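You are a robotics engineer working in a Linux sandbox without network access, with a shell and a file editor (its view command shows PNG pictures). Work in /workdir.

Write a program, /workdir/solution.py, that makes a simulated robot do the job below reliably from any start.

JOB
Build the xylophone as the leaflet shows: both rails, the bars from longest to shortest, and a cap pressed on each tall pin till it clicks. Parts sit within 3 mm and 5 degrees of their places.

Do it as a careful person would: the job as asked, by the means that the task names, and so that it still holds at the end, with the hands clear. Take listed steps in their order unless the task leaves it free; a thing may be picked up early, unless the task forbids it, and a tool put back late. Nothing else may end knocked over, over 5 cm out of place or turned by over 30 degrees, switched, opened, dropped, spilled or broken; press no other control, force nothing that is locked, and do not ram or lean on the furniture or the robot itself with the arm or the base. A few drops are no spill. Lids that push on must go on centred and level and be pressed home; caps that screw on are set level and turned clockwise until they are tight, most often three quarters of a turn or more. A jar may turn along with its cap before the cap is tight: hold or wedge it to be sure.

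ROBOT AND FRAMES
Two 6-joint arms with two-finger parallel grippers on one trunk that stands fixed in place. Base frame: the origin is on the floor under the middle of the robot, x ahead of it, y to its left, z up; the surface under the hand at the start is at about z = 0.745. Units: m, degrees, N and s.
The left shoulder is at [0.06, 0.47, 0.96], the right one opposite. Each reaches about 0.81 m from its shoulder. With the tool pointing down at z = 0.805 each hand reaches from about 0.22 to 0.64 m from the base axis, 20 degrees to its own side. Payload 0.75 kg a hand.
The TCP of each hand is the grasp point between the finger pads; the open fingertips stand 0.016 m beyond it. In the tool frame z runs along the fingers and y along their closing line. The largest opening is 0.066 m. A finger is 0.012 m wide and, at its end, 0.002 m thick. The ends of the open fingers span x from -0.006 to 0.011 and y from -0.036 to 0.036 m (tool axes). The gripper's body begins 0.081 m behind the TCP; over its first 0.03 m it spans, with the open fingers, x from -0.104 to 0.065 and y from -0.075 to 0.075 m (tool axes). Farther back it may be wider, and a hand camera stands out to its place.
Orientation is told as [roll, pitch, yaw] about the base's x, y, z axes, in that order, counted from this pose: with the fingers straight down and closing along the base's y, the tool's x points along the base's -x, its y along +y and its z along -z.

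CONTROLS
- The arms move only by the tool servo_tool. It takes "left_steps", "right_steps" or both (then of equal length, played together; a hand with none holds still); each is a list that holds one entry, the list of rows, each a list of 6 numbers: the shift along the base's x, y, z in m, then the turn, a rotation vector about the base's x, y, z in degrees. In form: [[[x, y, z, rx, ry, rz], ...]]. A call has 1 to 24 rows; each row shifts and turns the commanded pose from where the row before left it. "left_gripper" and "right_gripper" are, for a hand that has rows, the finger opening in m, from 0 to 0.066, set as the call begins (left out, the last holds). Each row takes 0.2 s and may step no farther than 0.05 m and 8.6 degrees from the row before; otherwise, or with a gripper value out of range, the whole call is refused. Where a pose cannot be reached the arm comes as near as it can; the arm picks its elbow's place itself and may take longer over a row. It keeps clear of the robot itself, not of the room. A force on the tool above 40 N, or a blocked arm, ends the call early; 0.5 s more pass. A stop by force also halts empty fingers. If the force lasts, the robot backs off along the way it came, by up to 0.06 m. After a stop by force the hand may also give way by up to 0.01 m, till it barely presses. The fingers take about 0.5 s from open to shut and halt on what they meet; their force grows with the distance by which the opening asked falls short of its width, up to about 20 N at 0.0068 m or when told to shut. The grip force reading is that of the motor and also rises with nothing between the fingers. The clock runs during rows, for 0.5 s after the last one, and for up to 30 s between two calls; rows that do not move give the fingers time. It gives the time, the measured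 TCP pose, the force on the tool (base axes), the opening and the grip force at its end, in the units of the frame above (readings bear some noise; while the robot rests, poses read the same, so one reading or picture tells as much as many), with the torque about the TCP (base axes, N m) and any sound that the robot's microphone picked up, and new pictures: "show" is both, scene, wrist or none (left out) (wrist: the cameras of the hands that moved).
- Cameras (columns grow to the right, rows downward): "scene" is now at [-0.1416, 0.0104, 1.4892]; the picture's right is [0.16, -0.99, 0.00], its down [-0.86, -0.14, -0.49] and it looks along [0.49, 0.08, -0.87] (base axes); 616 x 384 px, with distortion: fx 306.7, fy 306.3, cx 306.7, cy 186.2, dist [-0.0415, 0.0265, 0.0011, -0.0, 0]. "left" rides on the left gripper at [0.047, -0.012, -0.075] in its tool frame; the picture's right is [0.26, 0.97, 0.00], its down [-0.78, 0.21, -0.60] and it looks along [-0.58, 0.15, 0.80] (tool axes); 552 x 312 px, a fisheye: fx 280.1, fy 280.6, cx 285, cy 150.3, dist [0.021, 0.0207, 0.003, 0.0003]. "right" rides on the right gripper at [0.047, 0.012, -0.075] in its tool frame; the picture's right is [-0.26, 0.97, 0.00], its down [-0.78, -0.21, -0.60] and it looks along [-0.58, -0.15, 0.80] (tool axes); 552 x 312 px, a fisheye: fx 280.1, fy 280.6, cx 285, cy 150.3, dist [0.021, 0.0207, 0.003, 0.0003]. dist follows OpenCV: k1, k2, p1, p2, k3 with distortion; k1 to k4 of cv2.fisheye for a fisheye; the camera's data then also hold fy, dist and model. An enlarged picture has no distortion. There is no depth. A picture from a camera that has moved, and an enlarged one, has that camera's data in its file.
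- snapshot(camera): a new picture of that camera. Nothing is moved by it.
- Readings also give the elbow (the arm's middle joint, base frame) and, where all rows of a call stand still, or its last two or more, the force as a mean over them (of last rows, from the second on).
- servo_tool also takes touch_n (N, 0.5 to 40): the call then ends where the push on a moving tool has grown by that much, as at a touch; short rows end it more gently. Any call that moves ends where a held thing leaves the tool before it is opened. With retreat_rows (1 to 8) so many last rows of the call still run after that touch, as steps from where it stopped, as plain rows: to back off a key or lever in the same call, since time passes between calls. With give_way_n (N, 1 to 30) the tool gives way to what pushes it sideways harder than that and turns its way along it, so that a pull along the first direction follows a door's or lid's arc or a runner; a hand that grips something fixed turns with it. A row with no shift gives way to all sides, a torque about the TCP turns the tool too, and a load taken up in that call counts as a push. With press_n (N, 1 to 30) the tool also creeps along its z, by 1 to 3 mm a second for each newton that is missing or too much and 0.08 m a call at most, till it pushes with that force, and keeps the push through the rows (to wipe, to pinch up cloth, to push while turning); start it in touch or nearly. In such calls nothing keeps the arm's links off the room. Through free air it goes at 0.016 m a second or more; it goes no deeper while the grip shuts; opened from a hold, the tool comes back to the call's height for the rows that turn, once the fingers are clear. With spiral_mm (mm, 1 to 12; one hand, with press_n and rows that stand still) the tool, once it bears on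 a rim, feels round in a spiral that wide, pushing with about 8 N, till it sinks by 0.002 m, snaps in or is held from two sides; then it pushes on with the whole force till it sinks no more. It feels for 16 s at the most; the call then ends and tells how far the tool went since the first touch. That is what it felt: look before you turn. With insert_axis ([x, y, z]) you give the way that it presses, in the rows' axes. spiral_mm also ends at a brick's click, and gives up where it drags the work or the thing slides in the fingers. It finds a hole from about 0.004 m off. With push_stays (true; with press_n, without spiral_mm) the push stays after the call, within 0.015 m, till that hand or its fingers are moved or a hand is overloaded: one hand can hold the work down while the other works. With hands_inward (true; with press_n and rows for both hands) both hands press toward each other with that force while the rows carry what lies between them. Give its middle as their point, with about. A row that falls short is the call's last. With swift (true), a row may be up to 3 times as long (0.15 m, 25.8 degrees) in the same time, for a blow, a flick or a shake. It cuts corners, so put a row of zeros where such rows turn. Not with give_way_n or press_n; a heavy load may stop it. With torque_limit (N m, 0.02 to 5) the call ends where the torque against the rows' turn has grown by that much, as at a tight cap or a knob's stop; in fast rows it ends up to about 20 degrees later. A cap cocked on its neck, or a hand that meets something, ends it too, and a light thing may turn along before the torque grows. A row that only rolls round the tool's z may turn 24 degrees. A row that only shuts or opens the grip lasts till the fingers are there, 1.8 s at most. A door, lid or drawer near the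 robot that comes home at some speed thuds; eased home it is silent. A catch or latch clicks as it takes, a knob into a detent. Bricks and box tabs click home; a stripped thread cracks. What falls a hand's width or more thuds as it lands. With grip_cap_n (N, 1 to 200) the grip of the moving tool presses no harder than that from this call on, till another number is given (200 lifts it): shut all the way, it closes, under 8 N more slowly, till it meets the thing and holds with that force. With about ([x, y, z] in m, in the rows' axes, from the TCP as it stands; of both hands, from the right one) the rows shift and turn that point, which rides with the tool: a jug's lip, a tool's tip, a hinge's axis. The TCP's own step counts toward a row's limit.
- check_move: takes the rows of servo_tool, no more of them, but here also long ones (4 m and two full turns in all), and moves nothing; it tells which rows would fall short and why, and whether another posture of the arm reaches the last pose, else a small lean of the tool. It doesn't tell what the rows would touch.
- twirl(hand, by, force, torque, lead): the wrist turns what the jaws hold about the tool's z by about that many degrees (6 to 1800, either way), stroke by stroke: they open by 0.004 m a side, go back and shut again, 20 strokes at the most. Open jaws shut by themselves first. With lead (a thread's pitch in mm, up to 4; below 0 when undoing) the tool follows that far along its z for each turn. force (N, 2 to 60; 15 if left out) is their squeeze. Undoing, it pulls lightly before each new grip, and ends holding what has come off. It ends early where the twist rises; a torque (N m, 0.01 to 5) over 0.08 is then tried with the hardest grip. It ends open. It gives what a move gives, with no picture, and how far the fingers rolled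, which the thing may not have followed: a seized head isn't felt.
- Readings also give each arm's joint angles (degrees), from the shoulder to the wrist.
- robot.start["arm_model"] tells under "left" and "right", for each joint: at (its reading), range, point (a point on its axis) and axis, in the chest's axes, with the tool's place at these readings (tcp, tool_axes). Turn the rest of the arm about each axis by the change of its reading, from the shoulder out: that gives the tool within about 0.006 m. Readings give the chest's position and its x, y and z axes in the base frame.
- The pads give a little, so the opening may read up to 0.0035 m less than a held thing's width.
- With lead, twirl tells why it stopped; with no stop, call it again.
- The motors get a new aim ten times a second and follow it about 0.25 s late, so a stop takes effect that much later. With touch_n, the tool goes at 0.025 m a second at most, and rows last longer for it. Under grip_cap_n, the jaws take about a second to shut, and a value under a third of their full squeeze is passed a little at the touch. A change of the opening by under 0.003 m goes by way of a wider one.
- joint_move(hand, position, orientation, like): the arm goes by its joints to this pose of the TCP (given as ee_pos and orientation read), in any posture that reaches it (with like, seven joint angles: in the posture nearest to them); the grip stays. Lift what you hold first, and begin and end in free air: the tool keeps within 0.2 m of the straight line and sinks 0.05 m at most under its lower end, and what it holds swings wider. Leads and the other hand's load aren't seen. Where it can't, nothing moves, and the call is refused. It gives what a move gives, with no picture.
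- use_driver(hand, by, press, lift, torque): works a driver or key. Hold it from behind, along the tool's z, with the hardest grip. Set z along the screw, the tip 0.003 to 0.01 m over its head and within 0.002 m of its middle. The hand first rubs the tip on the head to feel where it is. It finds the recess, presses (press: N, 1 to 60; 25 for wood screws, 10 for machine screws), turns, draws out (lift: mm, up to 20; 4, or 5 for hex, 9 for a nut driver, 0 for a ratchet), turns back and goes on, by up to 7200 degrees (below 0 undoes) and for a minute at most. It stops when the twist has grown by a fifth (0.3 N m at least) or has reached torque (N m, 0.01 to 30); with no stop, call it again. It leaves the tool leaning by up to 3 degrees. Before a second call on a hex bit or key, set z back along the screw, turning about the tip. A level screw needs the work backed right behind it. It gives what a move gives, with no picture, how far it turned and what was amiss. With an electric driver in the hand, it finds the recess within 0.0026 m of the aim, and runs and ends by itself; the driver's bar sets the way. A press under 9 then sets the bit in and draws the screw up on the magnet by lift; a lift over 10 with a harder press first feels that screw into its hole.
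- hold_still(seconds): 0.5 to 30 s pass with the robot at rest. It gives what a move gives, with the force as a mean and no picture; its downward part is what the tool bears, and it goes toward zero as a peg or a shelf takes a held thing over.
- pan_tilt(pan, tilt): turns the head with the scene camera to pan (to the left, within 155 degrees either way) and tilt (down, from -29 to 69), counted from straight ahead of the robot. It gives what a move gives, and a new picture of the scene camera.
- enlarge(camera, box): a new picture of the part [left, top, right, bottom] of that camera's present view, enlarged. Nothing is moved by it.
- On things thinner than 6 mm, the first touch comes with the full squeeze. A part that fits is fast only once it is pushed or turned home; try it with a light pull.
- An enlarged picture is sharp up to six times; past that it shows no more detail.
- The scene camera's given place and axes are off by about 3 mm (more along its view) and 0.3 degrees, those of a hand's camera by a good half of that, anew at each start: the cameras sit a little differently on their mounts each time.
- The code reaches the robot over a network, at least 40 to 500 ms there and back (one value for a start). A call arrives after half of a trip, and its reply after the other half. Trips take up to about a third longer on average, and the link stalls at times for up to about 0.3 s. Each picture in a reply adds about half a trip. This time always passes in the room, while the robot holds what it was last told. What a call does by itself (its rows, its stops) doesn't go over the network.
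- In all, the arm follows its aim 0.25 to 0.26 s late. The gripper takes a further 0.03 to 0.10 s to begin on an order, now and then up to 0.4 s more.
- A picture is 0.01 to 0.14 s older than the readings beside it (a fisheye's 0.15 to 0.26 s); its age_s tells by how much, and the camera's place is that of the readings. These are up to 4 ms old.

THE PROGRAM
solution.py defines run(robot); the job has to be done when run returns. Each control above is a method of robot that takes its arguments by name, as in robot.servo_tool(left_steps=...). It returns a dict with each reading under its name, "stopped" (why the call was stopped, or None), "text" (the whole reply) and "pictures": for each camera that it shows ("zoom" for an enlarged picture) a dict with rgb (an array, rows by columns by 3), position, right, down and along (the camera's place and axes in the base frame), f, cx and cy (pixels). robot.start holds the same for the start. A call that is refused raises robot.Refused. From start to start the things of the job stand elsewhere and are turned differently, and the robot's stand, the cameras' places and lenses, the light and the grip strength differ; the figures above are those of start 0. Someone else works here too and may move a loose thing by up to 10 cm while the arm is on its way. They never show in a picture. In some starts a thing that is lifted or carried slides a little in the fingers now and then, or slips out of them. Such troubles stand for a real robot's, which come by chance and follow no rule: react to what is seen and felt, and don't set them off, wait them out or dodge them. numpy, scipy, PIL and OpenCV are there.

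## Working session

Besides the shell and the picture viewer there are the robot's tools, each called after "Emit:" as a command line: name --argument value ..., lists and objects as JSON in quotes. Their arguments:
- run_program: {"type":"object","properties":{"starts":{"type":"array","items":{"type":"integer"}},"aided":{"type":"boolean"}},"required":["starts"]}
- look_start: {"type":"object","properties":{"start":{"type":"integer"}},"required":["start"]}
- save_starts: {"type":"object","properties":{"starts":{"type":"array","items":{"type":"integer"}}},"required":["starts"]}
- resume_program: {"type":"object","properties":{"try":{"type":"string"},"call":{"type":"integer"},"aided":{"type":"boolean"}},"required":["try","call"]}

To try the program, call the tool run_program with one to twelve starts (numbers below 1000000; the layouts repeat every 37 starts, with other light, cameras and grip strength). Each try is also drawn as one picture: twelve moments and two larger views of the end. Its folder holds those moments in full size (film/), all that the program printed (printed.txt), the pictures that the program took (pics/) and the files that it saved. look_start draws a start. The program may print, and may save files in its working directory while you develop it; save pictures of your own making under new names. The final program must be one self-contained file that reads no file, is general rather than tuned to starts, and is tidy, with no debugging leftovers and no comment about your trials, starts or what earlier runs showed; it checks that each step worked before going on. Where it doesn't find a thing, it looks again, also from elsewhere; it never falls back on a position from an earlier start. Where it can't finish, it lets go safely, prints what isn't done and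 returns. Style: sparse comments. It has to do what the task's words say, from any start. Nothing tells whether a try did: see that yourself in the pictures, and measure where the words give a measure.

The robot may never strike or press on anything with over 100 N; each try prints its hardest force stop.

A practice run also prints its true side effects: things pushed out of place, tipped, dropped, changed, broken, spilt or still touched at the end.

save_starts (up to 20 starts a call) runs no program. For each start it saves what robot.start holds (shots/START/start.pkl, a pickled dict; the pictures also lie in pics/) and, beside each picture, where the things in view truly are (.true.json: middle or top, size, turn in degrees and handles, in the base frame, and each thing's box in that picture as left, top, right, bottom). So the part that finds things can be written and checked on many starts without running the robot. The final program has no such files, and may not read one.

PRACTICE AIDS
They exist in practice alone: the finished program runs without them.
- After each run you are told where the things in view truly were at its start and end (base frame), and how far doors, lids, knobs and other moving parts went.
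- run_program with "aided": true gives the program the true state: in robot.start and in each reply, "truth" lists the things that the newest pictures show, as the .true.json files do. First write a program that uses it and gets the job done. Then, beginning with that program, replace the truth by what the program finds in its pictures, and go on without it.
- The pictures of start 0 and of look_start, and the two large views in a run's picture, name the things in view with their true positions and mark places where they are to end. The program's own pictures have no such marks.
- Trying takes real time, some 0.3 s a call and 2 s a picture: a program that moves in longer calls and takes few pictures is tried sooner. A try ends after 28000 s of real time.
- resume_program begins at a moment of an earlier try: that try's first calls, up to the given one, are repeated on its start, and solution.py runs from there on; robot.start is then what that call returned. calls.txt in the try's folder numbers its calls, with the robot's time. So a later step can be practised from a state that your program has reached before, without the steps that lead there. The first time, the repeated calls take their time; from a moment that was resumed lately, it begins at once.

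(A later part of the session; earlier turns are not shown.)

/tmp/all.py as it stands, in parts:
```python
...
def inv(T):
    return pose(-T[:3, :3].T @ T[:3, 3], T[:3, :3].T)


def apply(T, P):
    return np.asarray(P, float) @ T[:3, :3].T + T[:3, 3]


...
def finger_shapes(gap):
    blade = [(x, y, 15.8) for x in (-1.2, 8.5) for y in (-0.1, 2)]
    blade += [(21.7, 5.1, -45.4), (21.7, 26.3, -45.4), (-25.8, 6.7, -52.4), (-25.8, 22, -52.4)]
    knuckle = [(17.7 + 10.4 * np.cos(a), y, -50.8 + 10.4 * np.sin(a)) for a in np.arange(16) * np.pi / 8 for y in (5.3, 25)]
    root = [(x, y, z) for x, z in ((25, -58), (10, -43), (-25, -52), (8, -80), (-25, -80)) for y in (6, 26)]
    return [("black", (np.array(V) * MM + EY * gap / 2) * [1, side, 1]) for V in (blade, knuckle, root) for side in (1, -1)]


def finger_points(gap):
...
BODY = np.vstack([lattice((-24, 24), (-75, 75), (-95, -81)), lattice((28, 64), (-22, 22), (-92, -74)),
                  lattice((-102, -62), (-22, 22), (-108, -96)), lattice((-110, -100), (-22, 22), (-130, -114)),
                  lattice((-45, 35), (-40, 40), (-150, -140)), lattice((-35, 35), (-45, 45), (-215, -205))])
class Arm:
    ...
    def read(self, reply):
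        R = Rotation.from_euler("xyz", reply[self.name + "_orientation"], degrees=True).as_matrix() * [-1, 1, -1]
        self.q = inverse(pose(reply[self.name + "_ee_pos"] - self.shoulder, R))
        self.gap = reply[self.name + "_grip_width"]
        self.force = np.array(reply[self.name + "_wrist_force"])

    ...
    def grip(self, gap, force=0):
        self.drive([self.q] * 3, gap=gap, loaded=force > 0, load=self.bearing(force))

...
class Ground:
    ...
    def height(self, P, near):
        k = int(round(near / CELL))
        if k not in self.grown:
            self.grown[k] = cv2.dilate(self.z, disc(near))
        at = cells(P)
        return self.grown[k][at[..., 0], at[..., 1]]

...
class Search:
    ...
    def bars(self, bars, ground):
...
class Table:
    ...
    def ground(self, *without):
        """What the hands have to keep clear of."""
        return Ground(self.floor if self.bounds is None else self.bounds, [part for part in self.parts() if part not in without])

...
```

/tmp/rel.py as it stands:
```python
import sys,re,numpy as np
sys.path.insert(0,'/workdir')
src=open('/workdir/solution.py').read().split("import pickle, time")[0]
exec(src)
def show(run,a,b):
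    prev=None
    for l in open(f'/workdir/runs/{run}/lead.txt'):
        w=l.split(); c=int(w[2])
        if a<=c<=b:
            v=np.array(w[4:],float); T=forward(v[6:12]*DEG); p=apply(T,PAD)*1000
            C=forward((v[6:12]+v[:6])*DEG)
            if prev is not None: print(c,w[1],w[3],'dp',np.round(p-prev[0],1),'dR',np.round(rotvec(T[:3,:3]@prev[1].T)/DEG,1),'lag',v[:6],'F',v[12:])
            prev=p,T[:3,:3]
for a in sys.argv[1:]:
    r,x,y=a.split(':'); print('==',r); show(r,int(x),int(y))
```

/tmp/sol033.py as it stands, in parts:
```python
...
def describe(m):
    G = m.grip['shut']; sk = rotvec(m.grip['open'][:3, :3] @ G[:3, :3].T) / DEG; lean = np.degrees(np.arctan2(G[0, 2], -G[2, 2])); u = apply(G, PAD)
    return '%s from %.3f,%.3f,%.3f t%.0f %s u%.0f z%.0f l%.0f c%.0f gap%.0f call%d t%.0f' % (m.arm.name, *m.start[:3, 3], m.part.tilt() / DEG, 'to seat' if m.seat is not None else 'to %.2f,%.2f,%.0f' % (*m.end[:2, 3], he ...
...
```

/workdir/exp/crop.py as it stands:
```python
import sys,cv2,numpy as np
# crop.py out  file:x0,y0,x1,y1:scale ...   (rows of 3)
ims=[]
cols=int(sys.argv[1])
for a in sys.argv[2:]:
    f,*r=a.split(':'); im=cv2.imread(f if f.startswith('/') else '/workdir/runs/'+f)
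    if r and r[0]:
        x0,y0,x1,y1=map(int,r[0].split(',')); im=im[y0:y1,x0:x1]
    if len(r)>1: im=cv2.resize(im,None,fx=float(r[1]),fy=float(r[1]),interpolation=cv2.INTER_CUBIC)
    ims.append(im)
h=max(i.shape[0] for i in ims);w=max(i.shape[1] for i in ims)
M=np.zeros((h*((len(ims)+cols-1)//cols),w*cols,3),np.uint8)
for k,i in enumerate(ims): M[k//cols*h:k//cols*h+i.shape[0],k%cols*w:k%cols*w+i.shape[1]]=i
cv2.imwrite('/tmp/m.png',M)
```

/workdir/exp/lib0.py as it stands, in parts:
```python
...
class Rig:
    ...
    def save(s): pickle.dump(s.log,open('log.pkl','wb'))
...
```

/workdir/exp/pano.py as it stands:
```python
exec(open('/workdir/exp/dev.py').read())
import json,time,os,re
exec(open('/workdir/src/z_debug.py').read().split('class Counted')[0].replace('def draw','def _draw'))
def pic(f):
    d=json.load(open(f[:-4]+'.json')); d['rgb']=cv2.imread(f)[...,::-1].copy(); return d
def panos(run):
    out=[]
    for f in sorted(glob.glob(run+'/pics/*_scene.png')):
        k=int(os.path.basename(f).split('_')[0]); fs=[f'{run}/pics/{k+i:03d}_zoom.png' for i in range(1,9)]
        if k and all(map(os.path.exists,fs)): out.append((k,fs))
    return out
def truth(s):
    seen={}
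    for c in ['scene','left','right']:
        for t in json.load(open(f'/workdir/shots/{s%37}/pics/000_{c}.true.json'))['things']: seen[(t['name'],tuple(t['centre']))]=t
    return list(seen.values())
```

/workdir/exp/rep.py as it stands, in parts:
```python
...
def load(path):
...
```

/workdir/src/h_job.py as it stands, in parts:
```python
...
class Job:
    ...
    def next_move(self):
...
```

```bash
cd /workdir; cat src/f_survey.py
```

```text
# ---------------------------------------------------------------- finding the parts

RIM = 3.5 * MM
LEVELS = (MAT + BASE_H + PAD_TOP + BAR_H, MAT + BASE_H, MAT + BAR_H, MAT, TABLE)
SHARP = 1400.0
SHEET = np.array([-1200, -350]), (2400, 750)


def stitch(tiles):
    corner, size = SHEET
    sheet = np.zeros((size[1], size[0], 3), np.uint8)
    for tile in tiles:
        k = SHARP / tile["f"]
        M = np.c_[k * np.eye(2), -k * np.array([tile["cx"], tile["cy"]]) - corner]
        cv2.warpAffine(np.ascontiguousarray(tile["rgb"][..., :3]), M, size, sheet, cv2.INTER_LINEAR, cv2.BORDER_TRANSPARENT)
    return View({**tiles[-1], "rgb": sheet, "f": SHARP, "cx": -corner[0], "cy": -corner[1]})


def panorama(robot, tilt):
    """One sharp picture of the whole table, pieced together from enlarged ones of the head camera."""
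    pic = robot.pan_tilt(pan=0, tilt=tilt)["pictures"]["scene"]
    size, tiles = np.array(pic["rgb"].shape[1::-1]), []
    for v in (-160, 205):
        for u in (-885, -295, 295, 885):
            d = np.array([u, v]) / SHARP
            middle = np.array([pic["cx"], pic["cy"]]) + pic["f"] * d * np.polyval([*pic["dist"][1::-1], 1], d @ d)
            box = np.clip(middle + np.array([[-0.5], [0.5]]) * size * pic["f"] / SHARP, 0, size)
            tiles.append(robot.enlarge(camera="scene", box=[int(round(b)) for b in box.ravel()])["pictures"]["zoom"])
    return stitch(tiles)


def opened(mask, radius):
    return cv2.morphologyEx(mask.astype(np.uint8), cv2.MORPH_OPEN, disc(radius))


def blobs(mask, least):
    """The places of the cells of each connected patch larger than least (m2), the largest first."""
    count, labels, stats, _ = cv2.connectedComponentsWithStats(mask.astype(np.uint8))
    order = sorted(range(1, count), key=lambda k: -stats[k, 4])
    return [np.argwhere(labels == k) * CELL + CORNER for k in order if stats[k, 4] * CELL ** 2 > least]


def rectangle(P):
    """Middle, heading of the long side, length and width of the smallest rectangle round the points."""
    middle, (a, b), angle = cv2.minAreaRect(P.astype(np.float32))
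    return np.array(middle), angle * DEG + (np.pi / 2 if a < b else 0), max(a, b), min(a, b)


def strip(P, width):
    """The strip of that width that holds most points: its middle, heading, length and which points."""
    best = (-1,)
    for yaw in np.arange(180) * DEG:
        v = P @ [-np.sin(yaw), np.cos(yaw)]
        k = int(width / MM)
        counts = np.convolve(np.bincount(((v - v.min()) / MM).astype(int)), np.r_[np.ones(k), -np.ones(4)])
        if counts.max() > best[0]:
            best = (counts.max(), yaw, v, v.min() + (counts.argmax() + 1 - k / 2) * MM)
    _, yaw, v, level = best
    held = np.abs(v - level) < width / 2
    along, across = np.array([np.cos(yaw), np.sin(yaw)]), np.array([-np.sin(yaw), np.cos(yaw)])
    u = P[np.abs(v - level) < width / 3] @ along if np.any(np.abs(v - level) < width / 3) else P[held] @ along
    return along * (u.min() + u.max()) / 2 + across * v[held].mean(), yaw, np.ptp(u), np.abs(v - level) < 0.8 * width


def resting(part, T, ground):
    """T lowered and tipped till the part lies on the ground."""
    corners = apply(T, part.body) - T[:3, 3]
    P = corners[np.argsort(corners[:, 2])[:len(corners) // 2]]
    P = np.vstack([P, (P[:, None] + P[None]).reshape(-1, 3) / 2])
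    middle = P.mean(0)
    heights = ground.height(P + T[:3, 3], 0)
    plane = linprog([1, 0, 0], -np.c_[np.ones(len(P)), (P - middle)[:, :2]], -heights, bounds=[(0, 2), (-0.9, 0.9), (-0.9, 0.9)]).x
    R = rot(np.cross(EZ, unit([-plane[1], -plane[2], 1])))
    return pose([*(T[:2, 3] + middle[:2]), plane[0]]) @ pose(-R @ middle, R @ T[:3, :3])


class Search:
    """Looks for parts in one picture, through maps of it as seen from above."""

    def __init__(self, view):
        self.view, self.known = view, []

    def above(self, img, z):
        at = np.moveaxis(np.indices(CELLS), 0, -1) * CELL + CORNER
        uv = self.view.project(np.dstack([at, np.full(CELLS, z)]))
        near = self.view.inside(uv) & (at[..., 0] > 0.2) & (at[..., 0] < 0.8)
        return self.view.sample(img, uv) * near.reshape(CELLS + (1,) * (img.ndim - 2))

    def free(self, mask, z, kinds=None):
        """The mask from above, without the known things (of those kinds)."""
        taken = self.view.hidden.copy()
        for kind, V in self.known:
            if kinds is None or kind in kinds:
                self.view.paint(taken, V)
        return self.above((mask * (cv2.dilate(taken, np.ones((7, 7))) == 0)).astype(np.float32), z) > 0.5

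    def take(self, T, shapes):
        for kind, V in moved(inv(self.view.T) @ T, shapes):
            self.known.append((kind, V))
            if kind == "red":
                self.view.paint(self.view.backdrop, V)

    def lay(self, T, shapes, sigma, reach=(14, 9, 5, 3, 2)):
        fit = fit_pose(self.view, inv(self.view.T) @ T, shapes, sigma, reach)
        fit.T = self.view.T @ fit.C
        return fit

    def lifted(self, xy, z, new_z):
        """The point seen at xy on the level z, if it lies on the level new_z instead."""
        return self.view.on_plane(self.view.project(np.r_[xy, z]), new_z)

    def mat(self):
        """The pose and size of the mat's felt."""
        colours = np.dstack(tints(self.above(self.view.img, MAT)))
        (x0, y0), (x1, y1) = cells(np.array([[0.33, -0.35], [0.6, 0.35]]))
        inner = colours[x0:x1, y0:y1].reshape(-1, 3)
        usual = np.median(inner[inner[:, 0] <= np.percentile(inner[:, 0], 40)], 0)
        mask = opened(np.linalg.norm((colours - usual) / [0.02, 0.028, 0.9], axis=2) < 1, 4 * MM)
        patches = blobs(mask, 0.02)
        if not patches:
            raise Trouble("the mat is not in sight")
        middle, yaw, length, depth = rectangle(patches[0])
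        T, size = flat([*middle, MAT], wrap(2 * yaw - np.pi) / 2), np.array([depth, length])
        C = inv(self.view.T) @ T
        X, _, uv, weight, _ = find_edges(self.view, C, outline(self.view, C, felt_shapes(size)), 9)
        seen, sides = apply(inv(T), self.view.on_plane(uv, MAT)), np.outer([-0.5, 0.5], size)
        for (end, axis), side in np.ndenumerate(sides.copy()):
            on = (weight > 0.3) & (np.abs(X[:, axis] - side) < 0.1 * MM)
            sides[end, axis] = np.median(seen[on, axis]) if on.sum() > 8 else side
        return T @ pose([*sides.mean(0), 0]), sides[1] - sides[0]

    def base(self, mat, size, shapes):
        rg, warm, _ = tints(self.above(self.view.img, MAT + BASE_H))
        on_mat = np.zeros(CELLS, np.float32)
        raise_to(on_mat, apply(mat, block(0, 0, 0, 0, *size - 0.015)))
        wood = cv2.morphologyEx(((warm > 0.035) * (on_mat > 0)).astype(np.uint8), cv2.MORPH_CLOSE, disc(4 * MM))
        fits = []
        for P in blobs(opened(wood, 0.035), 0.02):
            middle, yaw, _, _ = rectangle(P)
            for turn in (-90, 90, -93, 93, -87, 87):
                T = flat([*middle, MAT], yaw + turn * DEG)
                fits.append(self.lay(T, shapes, [0.02, 0.02, 0.02, 0.1 * DEG, 0.1 * DEG, 0.1], (24, 14, 9, 5, 3, 2)))
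        return max(fits, key=Fit.worth, default=None)

    def lying(self, part, middle, z, R, ground):
        """Fits a part that was seen about middle on the level z, turned like R, in each way that it may rest there."""
        half = min(part.size[2], RAIL_H) / 2
        at = lambda floor: pose(self.lifted(middle, z, floor + np.ptp(part.body @ R[2]) / 2) - R[:, 2] * half, R)
        under = apply(at(MAT), part.body)
        floors = np.unique(ground.height(np.vstack([under + d for d in ring(0, 0, 0, 0.008, 4)]), 0).round(3))
        starts = [(at(floor), 0) for floor in floors[:4]]
        if len(floors) > 1:
            across = np.cross(EZ, R[:, 0]) * 0.005
            rests = [shifted(resting(part, shifted(at((floors[0] + floors[-1]) / 2), k * across), ground), -k * across) for k in (-2, -1, 0, 1, 2)]
            rests += [turned(at(floors[0] + 0.008), roll * DEG * R[:, 0], at(floors[0] + 0.008 + half)[:3, 3]) for roll in (-35, 35)]
            starts += [(T, 1) for T in rests if T[2, :3] @ R[2] < 0.999]
        fits = []
        for T, tipped in starts:
            upright = np.abs(R[2, 1:]) > 0.5
            sigma = np.r_[0.01, np.where(upright, (0.5 + 2 * tipped) * MM, 0.01), (1 + 14 * tipped) * DEG, np.where(upright, 0.1, 0.3 * DEG)]
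            for reach in ((14, 9, 5), (7, 4, 3, 2)):
                fit = self.lay(T, part.shapes, sigma, reach)
                level = pose(fit.T[:3, 3], rot(EZ * wrap(heading(fit.T[:3, 0]) - heading(R[:, 0]))) @ R)
                rest = resting(part, level, ground)
                T = turned(fit.T, tipped * (rest[2, 0] - fit.T[2, 0]) * np.cross(R[:, 0], EZ), fit.T[:3, 3])
            fit.doubt = abs(rest[2, 3] - fit.T[2, 3]) / 0.05 + abs(rest[2, 0] - fit.T[2, 0]) / 3
            fits.append(fit)
        return max(fits, key=Fit.worth)

    def dropped(self, T, part, ground):
        """T moved along the line of sight till the part touches the ground."""
        ray = unit(T[:3, 3] - self.view.T[:3, 3])
        steps = np.arange(-0.07, 0.07, MM)[:, None] * ray / -ray[2]
        room = ground.room(apply(T, part.body) + steps[:, None], 0)
        return shifted(T, steps[np.argmax(room < 0.5 * MM)])

    def tumbled(self, part, middle, z, R, ground):
        """Fits a part that may lean on something, in any attitude near R."""
        half, fits = EZ * min(part.size[2], RAIL_H) / 2, []
        for roll, pitch in product((0, -25, 25, -55, 55, 90) if part.kind == "bar" else (0, -25, 25), (0, -8, 8, -19, 19)):
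            T = pose(np.r_[middle, z], rot(np.cross(EZ, R[:, 0]) * pitch * DEG) @ R @ rot(EX * roll * DEG)) @ pose(-half)
            for far in (8 * MM, 4 * MM):
                fit = locate(self.view, self.dropped(T, part, ground), part.shapes, half, np.r_[[6 * MM] * 3, 12 * DEG, 5 * DEG, 5 * DEG], far)
                T = fit.T
            fit.doubt = 0.04 + np.linalg.norm(self.dropped(T, part, ground) - T) / 0.1
            fits.append(fit)
        return max(fits, key=Fit.worth)

    def any_way(self, bar, middle, z, yaw, ground):
        """Fits a bar that does not lie plainly flat: it may also stand on its edge or lean."""
        R = rot(EZ * yaw)
        return max(self.lying(bar, middle, z, R @ rot(EX * np.pi / 2), ground), self.tumbled(bar, middle, z, R, ground), key=Fit.worth)

    def rails(self, rails, ground):
        rg, warm, lum = tints(self.view.img)
        z = MAT + RAIL_H
        mat = np.median(self.above(lum, MAT)[np.abs(ground.z - MAT) < MM])
        for mask in (rg < -0.11, (warm > 0.27) & (rg < 0.15)):
            P = np.argwhere(self.free(mask, z, ("green", "brass", "dowel", *WOODS))) * CELL + CORNER
            for _ in range(3):
                if len(P) < 12 or all(rail.T is not None for rail in rails):
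                    break
                middle, yaw, _, held = strip(P, 0.016)
                P = P[~held]
                fits = []
                for roll in (0, np.pi / 2, -np.pi / 2):
                    R = rot(EZ * yaw) @ rot(EX * roll)
                    centre = self.lifted(middle, z, MAT + 0.009 + 0.011 * R[2, 2]) - 0.011 * R[:, 2]
                    wood = self.view.sample(lum, self.view.project(centre + np.outer(np.arange(-2, 3) * PITCH, R[:, 0]))[None])
                    rail = rails[int(np.median(wood) < mat)]
                    if rail.T is None:
                        fits.append((self.lying(rail, centre[:2], centre[2], R, ground), rail, centre, R))
                if fits and not any(entry[0].good(0.6, 80) for entry in fits):
                    fits += [(self.tumbled(rail, centre[:2], centre[2], R, ground), rail) for _, rail, centre, R in fits]
                fit, rail = max(fits, key=lambda entry: entry[0].worth(), default=(None, None))[:2]
                if fit and fit.good(0.5, 80):
                    rail.T, rail.sure = fit.T, fit.worth() > 0.7
                    self.take(rail.T, rail.shapes)

    def bars(self, bars, ground):
        z, found = MAT + BAR_H / 2, []
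        for P in blobs(opened(self.free(tints(self.view.img)[0] > 0.18, z, ["red"]), 4 * MM), 0.001):
            while len(P) * CELL ** 2 > 0.001 and bars:
                middle, yaw, length, held = strip(P, 0.032)
                P = P[~held]
                near = [bar for bar in bars if abs(bar.size[0] - length) < 0.035]
                fits = {bar: self.lying(bar, middle, z, rot(EZ * yaw), ground) for bar in near}
                if not any(fit.worth() > 0.62 and fit.kinds.get("hole", 0) > 0.3 for fit in fits.values()):
                    fits = {bar: max(fit, self.any_way(bar, middle, z, yaw, ground), key=Fit.worth) for bar, fit in fits.items()}
                if any(fit.good(0.45, 30) for fit in fits.values()):
                    found.append(fits)
        worth = np.array([[fits[bar].worth() if bar in fits else 0 for bar in bars] for fits in found]).reshape(len(found), len(bars))
        for row, column in zip(*linear_sum_assignment(-worth)):
            if worth[row, column] > 0:
                bars[column].T, bars[column].sure = found[row][bars[column]].T, worth[row, column] > 0.7 and found[row][bars[column]].T[2, 2] > 0.7
                self.take(bars[column].T, bars[column].shapes)

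    def crossing(self, bar, ground, allowed):
        """Finds a bar that lies partly on others, where its outline holds the most red that they do not account for."""
        z, red, options = MAT + BAR_H / 2, tints(self.view.img)[0] > 0.18, []
        bare = cv2.morphologyEx(self.free(red, z, []).astype(np.uint8), cv2.MORPH_CLOSE, disc(6 * MM)) == 0
        gain = (opened(self.free(red, z, ["red"]) & allowed, 2 * MM) - 1.5 * bare).astype(np.float32)
        for yaw in np.arange(0, 180, 3) * DEG:
            corners = np.round(apply(flat(0, yaw), bar.body)[:, 1::-1] / CELL + 50).astype(np.int32)
            score = cv2.filter2D(gain, -1, cv2.fillConvexPoly(np.zeros((101, 101), np.float32), cv2.convexHull(corners), 1))
            options.append((score.max() * CELL ** 2, yaw, np.unravel_index(score.argmax(), CELLS)))
        area, yaw, at = max(options)
        if area > 0.0003:
            middle = np.array(at) * CELL + CORNER
            fit = max(self.lying(bar, middle, z, rot(EZ * yaw), ground), self.any_way(bar, middle, z, yaw, ground), key=Fit.worth)
            say("  crossing", bar.name, area * 1e6, fit.share, fit.count, fit.doubt, fit.kinds)  #DBG
            if fit.good(0.5, 20) and fit.kinds.get("red", 0) > 0.5:
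                bar.T, bar.sure = fit.T, False
                self.take(bar.T, bar.shapes)

    def caps(self, ground, allowed):
        """Dark lumps with a cap's size and outline, the plainest first: how plain each is, and its middle."""
        z, half = MAT + 0.002, EZ * CAP_H / 2
        rg, _, lum = tints(self.above(self.view.img, z))
        core = cv2.blur(lum, (5, 5))
        steps = np.round(ring(0, 0, 0, 0.015)[:, :2] / CELL).astype(int)
        around = np.sort([np.roll(cv2.blur(lum, (2, 2)), step, (0, 1)) for step in steps], axis=0)[5]
        grey = (np.abs(cv2.blur(rg, (4, 4))) < 0.06) & (cv2.erode(lum, disc(0.02)) > np.log(13))
        score = (around - core) * grey * allowed * self.free(1, z, ("black", "walnut"))
        turns = [np.eye(3)] + [rot(EZ * yaw * DEG) @ rot(EY * np.pi / 2) for yaw in range(0, 360, 45)]
        out = []
        while len(out) < 32 and score.max() > 0.35:
            peak = np.unravel_index(score.argmax(), CELLS)
            dark = np.argwhere(lum < (core[peak] + around[peak]) / 2)
            seen = dark[np.linalg.norm(dark - peak, axis=1) * CELL < 0.012].mean(0) * CELL + CORNER
            under = [ground.height(self.lifted(seen, z, level + CAP_R), 0.004) - level for level in LEVELS]
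            level = next(level for level, h in zip(LEVELS, under) if -2 * MM < h < (0.009 if level > MAT else 1))
            fits = []
            for R, far in product(turns, (2, 5)):
                if not any(fit.worth() > 0.8 or (len(fits) > 5 and score[peak] < 0.55) for fit in fits):
                    T = pose(self.lifted(seen, z, level + CAP_R) - R @ half, R)
                    fits.append(locate(self.view, T, cap_shapes(), half, spans(far, 0.1), far * MM))
            fit = max(fits, key=Fit.worth)
            middle = apply(fit.T, half)
            out.append((fit.worth() + min(score[peak], 1.6) / 4, self.lifted(middle[:2], middle[2], level + CAP_R)))
            cv2.circle(score, (int(peak[1]), int(peak[0])), 7, 0, -1)
        return sorted(out, key=lambda lump: -lump[0])

    def covered(self, bar):
        """Whether a bar's place is still red all over, as when another one has fallen on it."""
        inner = self.view.project(apply(bar.T, lattice((-55, 55), (-8, 8), (4, 8))))
        return np.mean(tints(self.view.sample(self.view.img, inner[None]))[0] > 0.18) > 0.9


class Table:
    """What is known of the kit: where its parts lie and which are fitted."""

    def __init__(self):
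        self.base = Part("base", "the base", base_shapes(), (0.147, 0.36, BASE_H))
        self.rails = [Part("rail", f"the {wood} rail", rail_shapes(wood), (RAIL_L, RAIL_W, PAD_TOP)) for wood in WOODS]
        self.bars = [Part("bar", f"bar {i + 1}", bar_shapes(i), (BAR_L[i], BAR_W, BAR_H)) for i in range(8)]
        self.seats = dict(zip(self.rails + self.bars, [*map(rail_place, WOODS), *map(bar_place, range(8))]))
        self.caps, self.ghosts = [], []
        self.floor = bare_floor()
        self.mat = self.mat_size = self.allowed = self.bounds = self.gain = self.head = None
        self.head_error = np.zeros(3)

    def parts(self):
        return [part for part in [self.base] + self.rails + self.bars + self.caps if part.T is not None]

    def loose(self):
        return [part for part in self.parts()[1:] if part.on is None]

    def ground(self, *without):
        """What the hands have to keep clear of."""
        return Ground(self.floor if self.bounds is None else self.bounds, [part for part in self.parts() if part not in without])

    def supports(self):
        """What a loose part may lie on."""
        return Ground(self.floor, self.parts())

    def to_come(self):
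        """Stand-ins for the rails and bars that are still to be fitted, in their seats."""
        return [Part(part.kind, part.name, part.shapes, part.size, self.base.T @ seat)
                for part, seat in self.seats.items() if part.on is None]

    def free_pins(self):
        taken = [cap.on[:3, 3] for cap in self.caps if cap.on is not None]
        return [T for T in map(cap_place, range(8)) if all(np.linalg.norm(T[:3, 3] - p) > 0.01 for p in taken)]

    def pin_under(self, part):
        """The free pin that a cap stands on, if any."""
        at = apply(inv(self.base.T), part.middle())
        return [T for T in self.free_pins() if part.kind == "cap" and np.linalg.norm(at - apply(T, EZ * CAP_H / 2)) < 0.006]

    def wanted(self):
        """The parts in sight that may be fitted next."""
        due = [part for part in self.rails + self.bars if part.on is None][:1] or self.loose()
        return [part for part in due if part.T is not None]

    def undone(self):
        caps = len(self.free_pins())
        return [part.name for part in self.rails + self.bars if part.on is None] + [f"{caps} of the caps"] * (caps > 0)

    def seats_for(self, part):
        """A part's seat; for a cap, the free pin at its own end of the row."""
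        if part.kind != "cap":
            return [self.seats[part]]
        return self.pin_under(part) or [self.free_pins()[0 if part.T[1, 3] > 0 else -1]]

    def move_base(self, T):
        self.base.T = flat([*T[:2, 3], MAT], heading(T[:3, 0]))
        for part in self.rails + self.bars + self.caps:
            if part.on is not None:
                part.T = self.base.T @ part.on

    def assembly(self):
        """The shapes of the base and of what is fitted to it, the lowest first."""
        out = base_shapes([wood for wood, rail in zip(WOODS, self.rails) if rail.on is None])
        for rail in self.rails:
            out += [] if rail.on is None else moved(rail.on, rail.shapes)
        for i, bar in enumerate(self.bars):
            if bar.on is not None:
                out += [*moved(bar.on, bar.shapes[:1]), ("brass", apply(cap_place(i), pin_tip()))]
        for cap in self.caps:
            out += [] if cap.on is None else moved(cap.on, cap.shapes)
        return out

    def scenery(self, but=None):
        loose = [shape for part in self.loose() if part is not but for shape in moved(part.T, part.shapes)]
        return moved(self.mat, felt_shapes(self.mat_size)) + moved(self.base.T, self.assembly()) + loose

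    def first_look(self, view):
        """Finds the mat, and the head camera's error in height from the size of the base."""
        search = Search(view)
        fit = search.base(*search.mat(), self.assembly())
        if not (fit and fit.good(0.5, 60)):
            raise Trouble("the base is not in sight")
        self.head_error = view.T[:3, 2] * (MAT - fit.T[2, 3]) / view.T[2, 2]
        view.T = shifted(view.told, self.head_error)
        self.head = view.T[:3, 3]
        self.mat, self.mat_size = search.mat()
        depth, length = self.mat_size + 2 * RIM
        raise_to(self.floor, apply(self.mat, block(0, 0, 0, 0, depth, length)))
        # The leaflet leans back behind the mat.
        self.bounds = self.floor.copy()
        for h in np.arange(0.01, 0.3, 0.01):
            raise_to(self.bounds, apply(self.mat, block(depth / 2 + 0.24 + h / 2, 0, 0, 0, 0.4, 0.52)) + EZ * (h - MAT + TABLE))
        self.allowed = np.zeros(CELLS, np.float32)
        raise_to(self.allowed, apply(self.mat, block(0.02, 0, 0, 0, depth + 0.17, length + 0.44)))
        self.allowed = (self.allowed > 0) & (self.bounds < TABLE + 0.035)

    def look(self, view, whole=True):
        """Finds the parts in a picture. In one of the whole table, what is not where it was is looked for anew."""
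        search = Search(view)
        if whole:
            known = self.base.T is not None
            fit = search.lay(self.base.T, self.assembly(), [0.005, 0.005, MM, 0.1 * DEG, 0.1 * DEG, DEG]) if known else None
            if not (fit and fit.good(0.6, 60)):
                fit = search.base(self.mat, self.mat_size, self.assembly())
            if not (fit and fit.good(0.5, 60)):
                raise Trouble("the base is not in sight")
            self.move_base(fit.T)
        search.take(self.base.T, self.assembly())
        for part in self.loose():
            if whole and (part.kind == "cap" or not search.lay(part.T, part.shapes, spans(2, 1), (5, 3, 2)).good(0.72)):
                part.T = part.T if part.kind == "bar" and part.sure and search.covered(part) else None
            if part.T is not None:
                search.take(part.T, part.shapes)
        search.rails(self.rails, self.supports())
        search.bars([bar for bar in self.bars if bar.T is None], self.supports())
        for bar in self.bars:
            if bar.T is None:
                search.crossing(bar, self.supports(), self.allowed)
        self.caps = [cap for cap in self.caps if cap.T is not None]
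        for plainness, middle in search.caps(self.supports(), self.allowed):
            taken = [search.lifted(p[:2], p[2], middle[2]) for p in self.ghosts + [cap.middle() for cap in self.caps]]
            if plainness > (0.95 if len(self.caps) > 7 else 0.68 if whole else 0.88) and all(np.linalg.norm(middle - p) > 0.009 for p in taken):
                say("  lump", plainness, middle / MM) if plainness < 0.95 else None  #DBG
                self.caps.append(new_cap(pose(middle - EZ * CAP_H / 2)))
```

```bash
cd /workdir; cat > /tmp/c49.py <<'E'
exec(open('/workdir/exp/rep.py').read())
job=load('/workdir/runs/036_start49/state0464.gz'); tb=job.table
mv=job.next_move(); print(describe(mv))
T=mv.start@mv.grip['open']; print(np.round(T,3))
fp=apply(T,finger_points(mv.gap))
allp={'blade':fp,'body':apply(T,BODY),'knuckle':apply(T,np.vstack([V for _,V in finger_shapes(mv.gap)[2:4]])),'root':apply(T,np.vstack([V for _,V in finger_shapes(mv.gap)[4:]]))}
g=tb.ground(mv.part)
for k,P in allp.items():
    for near in (0,.002,.004,.006,.01,.014):
        r=P[:,2]-g.height(P,near); i=r.argmin(); print(k,near,round(r[i]*1000,1),np.round(P[i]*1000), np.round(apply(inv(T),P[i])*1000))
print('bar8',np.round(apply(tb.bars[7].T,tb.bars[7].body)[[0,1,2,3,-4,-3,-2,-1]]*1000))
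print([np.round(c.T[:3,3]*1000) for c in tb.caps])
E
python3 /tmp/c49.py; python3 /tmp/rel.py 036_start49:464:474
```

```text
right from 0.454,-0.209,0.756 t0 to seat u-2 z10 l30 c0 gap26 call0 t0
[[ 0.56 -0.77  0.32  0.45]
 [-0.66 -0.64 -0.38 -0.2 ]
 [ 0.5   0.   -0.87  0.77]
 [ 0.    0.    0.    1.  ]]
blade 0 3.2 [ 442. -215.  759.] [-1. 13. 16.]
blade 0.002 3.2 [ 442. -215.  759.] [-1. 13. 16.]
blade 0.004 -9.4 [ 447. -153.  797.] [-21. -31. -39.]
blade 0.006 -9.4 [ 447. -153.  797.] [-21. -31. -39.]
blade 0.01 -9.4 [ 447. -153.  797.] [-21. -31. -39.]
blade 0.014 -18.8 [ 451. -164.  787.] [-16. -27. -25.]
body 0 25.6 [ 465. -106.  832.] [-24. -75. -81.]
body 0.002 25.6 [ 465. -106.  832.] [-24. -75. -81.]
body 0.004 25.6 [ 465. -106.  832.] [-24. -75. -81.]
body 0.006 24.1 [ 468. -131.  844.] [  0. -61. -81.]
body 0.01 12.1 [ 465. -106.  832.] [-24. -75. -81.]
body 0.014 12.1 [ 465. -106.  832.] [-24. -75. -81.]
knuckle 0 42.2 [ 471. -170.  816.] [ 14. -38. -41.]
knuckle 0.002 42.2 [ 471. -170.  816.] [ 14. -38. -41.]
knuckle 0.004 42.2 [ 471. -170.  816.] [ 14. -38. -41.]
knuckle 0.006 42.2 [ 471. -170.  816.] [ 14. -38. -41.]
knuckle 0.01 15.1 [ 464. -162.  821.] [  7. -38. -51.]
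knuckle 0.014 12.0 [ 466. -164.  818.] [  8. -38. -47.]
root 0 40.7 [ 456. -151.  847.] [  8. -39. -80.]
root 0.002 40.7 [ 456. -151.  847.] [  8. -39. -80.]
root 0.004 -0.0 [ 447. -140.  806.] [-25. -39. -52.]
root 0.006 -0.0 [ 447. -140.  806.] [-25. -39. -52.]
root 0.01 -0.0 [ 447. -140.  806.] [-25. -39. -52.]
root 0.014 -0.0 [ 447. -140.  806.] [-25. -39. -52.]
bar8 [[ 450. -151.  794.]
 [ 450. -151.  806.]
 [ 451. -125.  794.]
 [ 451. -125.  806.]
 [ 574. -154.  794.]
 [ 574. -154.  806.]
 [ 575. -128.  794.]
 [ 575. -128.  806.]]
[array([ 454., -209.,  756.]), array([326., 345., 756.]), array([548., 413., 756.]), array([308.,  47., 756.]), array([476., -54., 806.]), array([477., -96., 806.]), array([ 479., -138.,  806.]), array([292., 175., 756.])]
== 036_start49
465 right 0 dp [ -13.8 -152.7  -42.9] dR [  1.3  -1.  -27.8] lag [-0.23  1.18  0.07  0.02  0.3   0.26] F [1.2 1.9 4.7]
468 right 0 dp [ -0.9   0.1 -25.2] dR [-0.3  0.1 -0.5] lag [ 0.18  0.8  -0.41  0.04 -0.17 -0.19] F [-6.6 -8.2  4.2]
469 right 0 dp [ 0.5  0.2 -0.1] dR [-0.2  0.4  0.5] lag [-0.24  0.94 -0.19 -0.   -0.45  0.24] F [-6.  -4.8  6.5]
470 right 0 dp [ 0.7  0.4 -0.9] dR [ 0.2 -0.3 -0.3] lag [-0.21  0.78  0.66 -0.12 -0.27  0.36] F [-0.9  0.5 10.3]
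471 right 0 dp [ 0.  -0.6 -5. ] dR [ 0.3 -0.3 -0.4] lag [ 0.34  1.56  0.32 -0.23 -0.45  0.08] F [-4.1 -4.3 16.3]
472 right 0 dp [-3.1 -0.5 18.3] dR [-0.4  0.6  0.2] lag [ 0.1  -1.93 -0.63  0.1   0.97 -0.62] F [ 3.5  5.4 -5.9]
473 right 0 dp [-214.4 -314.6  268.3] dR [  32.   -10.7 -114.8] lag [ 0.82 -0.22 -0.88 -0.31  0.32  1.71] F [ 0.7 -0.3 -5.3]
474 right 0 dp [-22.4  -6.6  31. ] dR [ -0.1  -3.  -12.9] lag [-0.61 -0.37 -0.42  0.24  0.07  0.12] F [ 1.   2.  -4.5]
```

```bash
cd /workdir; grep -A120 "call458 t806" runs/036_start55/log.txt | grep -v "^travel\|^orient\|hover\|^held\|misses" | cut -c1-150 | sed -n 1,75p
```

```text
MOVE a cap left from 0.415,0.409,0.745 t0 to seat u-2 z10 l30 c0 gap26 call458 t806
  cap [99.4] tilt 0.00 level 745.00 1.27
sight a cap 1.00 44 0.15 bla:1.00 [-1.0 0.2 -0.2 0.0 0.0 0.0]
  pic 120 sight a cap
  at grip 0.82 [-0.4 0.2 -0.9 -0.2 0.5 0.1]
  gripped 12.60 [-2.2 -1.4 -0.2 0.3 0.1 -0.1]
  pic 121 held
  base others 0.60 0.62
base 0.65 152 0.54 bra:0.33 hol:0.80 map:0.36 red:0.65 wal:0.00 woo:0.95 [2.1 0.5 -1.8 0.2 0.1 -0.3]
  pic 122 base
  pin 0.31 5 0.45 [0.3 0.5 -0.0 0.0 0.0 0.0]
  pic 123 pin
  thread [1.0 -2.5 6.7]
  stir [-0.8 0.5 2.3] [9.4 -9.6 -3.5]
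  base others 0.73 0.73
base 0.79 190 0.53 hol:1.00 map:0.56 red:0.77 wal:0.77 woo:0.92 [-0.4 0.1 -0.1 0.0 0.0 -0.1]
  pic 124 base
  press 10 [-0.1 0.3 -0.1] [2.5 -0.9 6.0]
   !!  snap []
  press 14 [0.2 -0.1 -0.9] [-6.3 10.3 15.9]
  base shift 3.10
MOVE a cap left from 0.276,0.170,0.745 t0 to seat u-0 z10 l3 c4 gap26 call487 t862
  cap [85.0] tilt 0.00 level 745.00 0.29
sight a cap 0.90 44 0.46 bla:0.90 [0.3 -0.3 -0.2 -0.0 -0.0 0.0]
  pic 125 sight a cap
  at grip 0.42 [-0.0 0.3 0.5 -0.1 -0.1 0.2]
  gripped 12.80 [-0.3 0.3 -0.3 -0.0 -0.1 0.2]
  pic 126 held
base 0.71 324 0.62 bla:1.00 bra:0.22 hol:0.59 map:0.04 red:0.86 wal:0.48 woo:0.59 [1.4 -0.1 -0.8 0.0 -0.0 0.1]
  pic 127 base
  pin 0.00 0 9.00 [0.0 0.0 0.0 0.0 0.0 0.0]
  pic 128 pin
  thread [-0.4 -0.5 0.9]
   !!  snap []
  press 10 [-0.3 -0.0 -0.6] [0.4 0.1 2.8]
  base shift 2.03
MOVE a cap left from 0.318,0.101,0.756 t0 to seat u-2 z10 l30 c0 gap26 call512 t898
  cap [98.5] tilt 0.00 level 756.00 -0.54
sight a cap 1.00 43 0.24 bla:1.00 [0.2 0.8 -0.2 0.0 0.0 0.0]
  pic 129 sight a cap
  at grip 0.86 [-0.3 0.5 -0.7 -0.2 0.1 -0.1]
  gripped 12.40 [0.1 1.2 -0.7 -0.1 -0.2 -0.3]
  pic 130 held
base 0.71 366 0.60 bla:0.67 bra:0.78 hol:0.64 map:0.29 red:0.74 wal:0.78 woo:0.59 [1.6 0.3 -1.2 0.1 -0.1 -0.1]
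  pic 131 base
  pin 0.56 9 0.43 [0.4 -0.7 0.0 0.0 0.0 0.0]
  pic 132 pin
  thread [-0.3 -2.5 8.0]
  stir [-1.2 0.9 2.6] [12.2 -15.2 -1.6]
  base others 0.67 0.67
base 0.73 361 0.56 bla:0.82 bra:0.26 hol:0.50 map:0.61 red:0.78 wal:0.57 woo:0.67 [-1.0 0.9 -0.4 -0.0 -0.1 -0.0]
  pic 133 base
   !!  snap []
  press 10 [0.4 -0.2 1.9] [-1.9 5.1 11.2]
  base shift 2.33
MOVE a cap right from 0.309,-0.046,0.756 t0 to seat u-2 z10 l30 c0 gap26 call537 t935
  pic 134 orient
  cap [95.8] tilt 0.00 level 756.00 2.01
sight a cap 0.98 47 0.30 bla:0.98 [0.6 1.4 -0.2 -0.0 -0.0 -0.0]
  pic 135 sight a cap
  at grip 0.67 [0.0 -0.6 -0.4 0.0 0.1 -0.3]
  gripped 12.90 [-0.5 -1.1 -0.1 0.3 0.2 -0.2]
  pic 136 held
  base others 0.51 0.52
base 0.58 212 0.69 bla:0.89 bra:0.00 hol:0.48 map:0.16 red:0.59 wal:0.50 woo:1.00 [3.6 -0.4 0.0 0.1 0.0 0.8]
  pic 137 base
  pin 0.00 0 9.00 [-0.0 -0.0 0.0 0.0 0.0 0.0]
  pic 138 pin
   !!  snap []
  thread [4.4 0.3 13.2]
  stir [2.7 1.5 13.3] [-2.2 -13.6 17.5]
  felt [2.5 1.9 13.0] [-8.9 -9.8 9.5]
  base others 0.60 0.60
base 0.66 261 0.63 bla:0.83 hol:0.60 map:0.44 red:0.66 wal:0.65 woo:0.20 [0.1 0.8 -0.0 0.2 0.1 -0.1]
  pic 139 base
```

```bash
cd /workdir; python3 exp/crop.py 2 036_start55/d117.jpg 036_start55/d118.jpg; cp /tmp/m.png /tmp/m1.png; python3 exp/crop.py 1 036_start55/d119.jpg:800,100,1600,600:1.3; python3 - <<'E'
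from PIL import Image
a=Image.open('/tmp/m1.png');b=Image.open('/tmp/m.png');c=Image.new('RGB',(max(a.width,b.width),a.height+b.height));c.paste(a,(0,0));c.paste(b,(0,a.height));c.save('/tmp/m.png')
E
```

```text
(no output)
```

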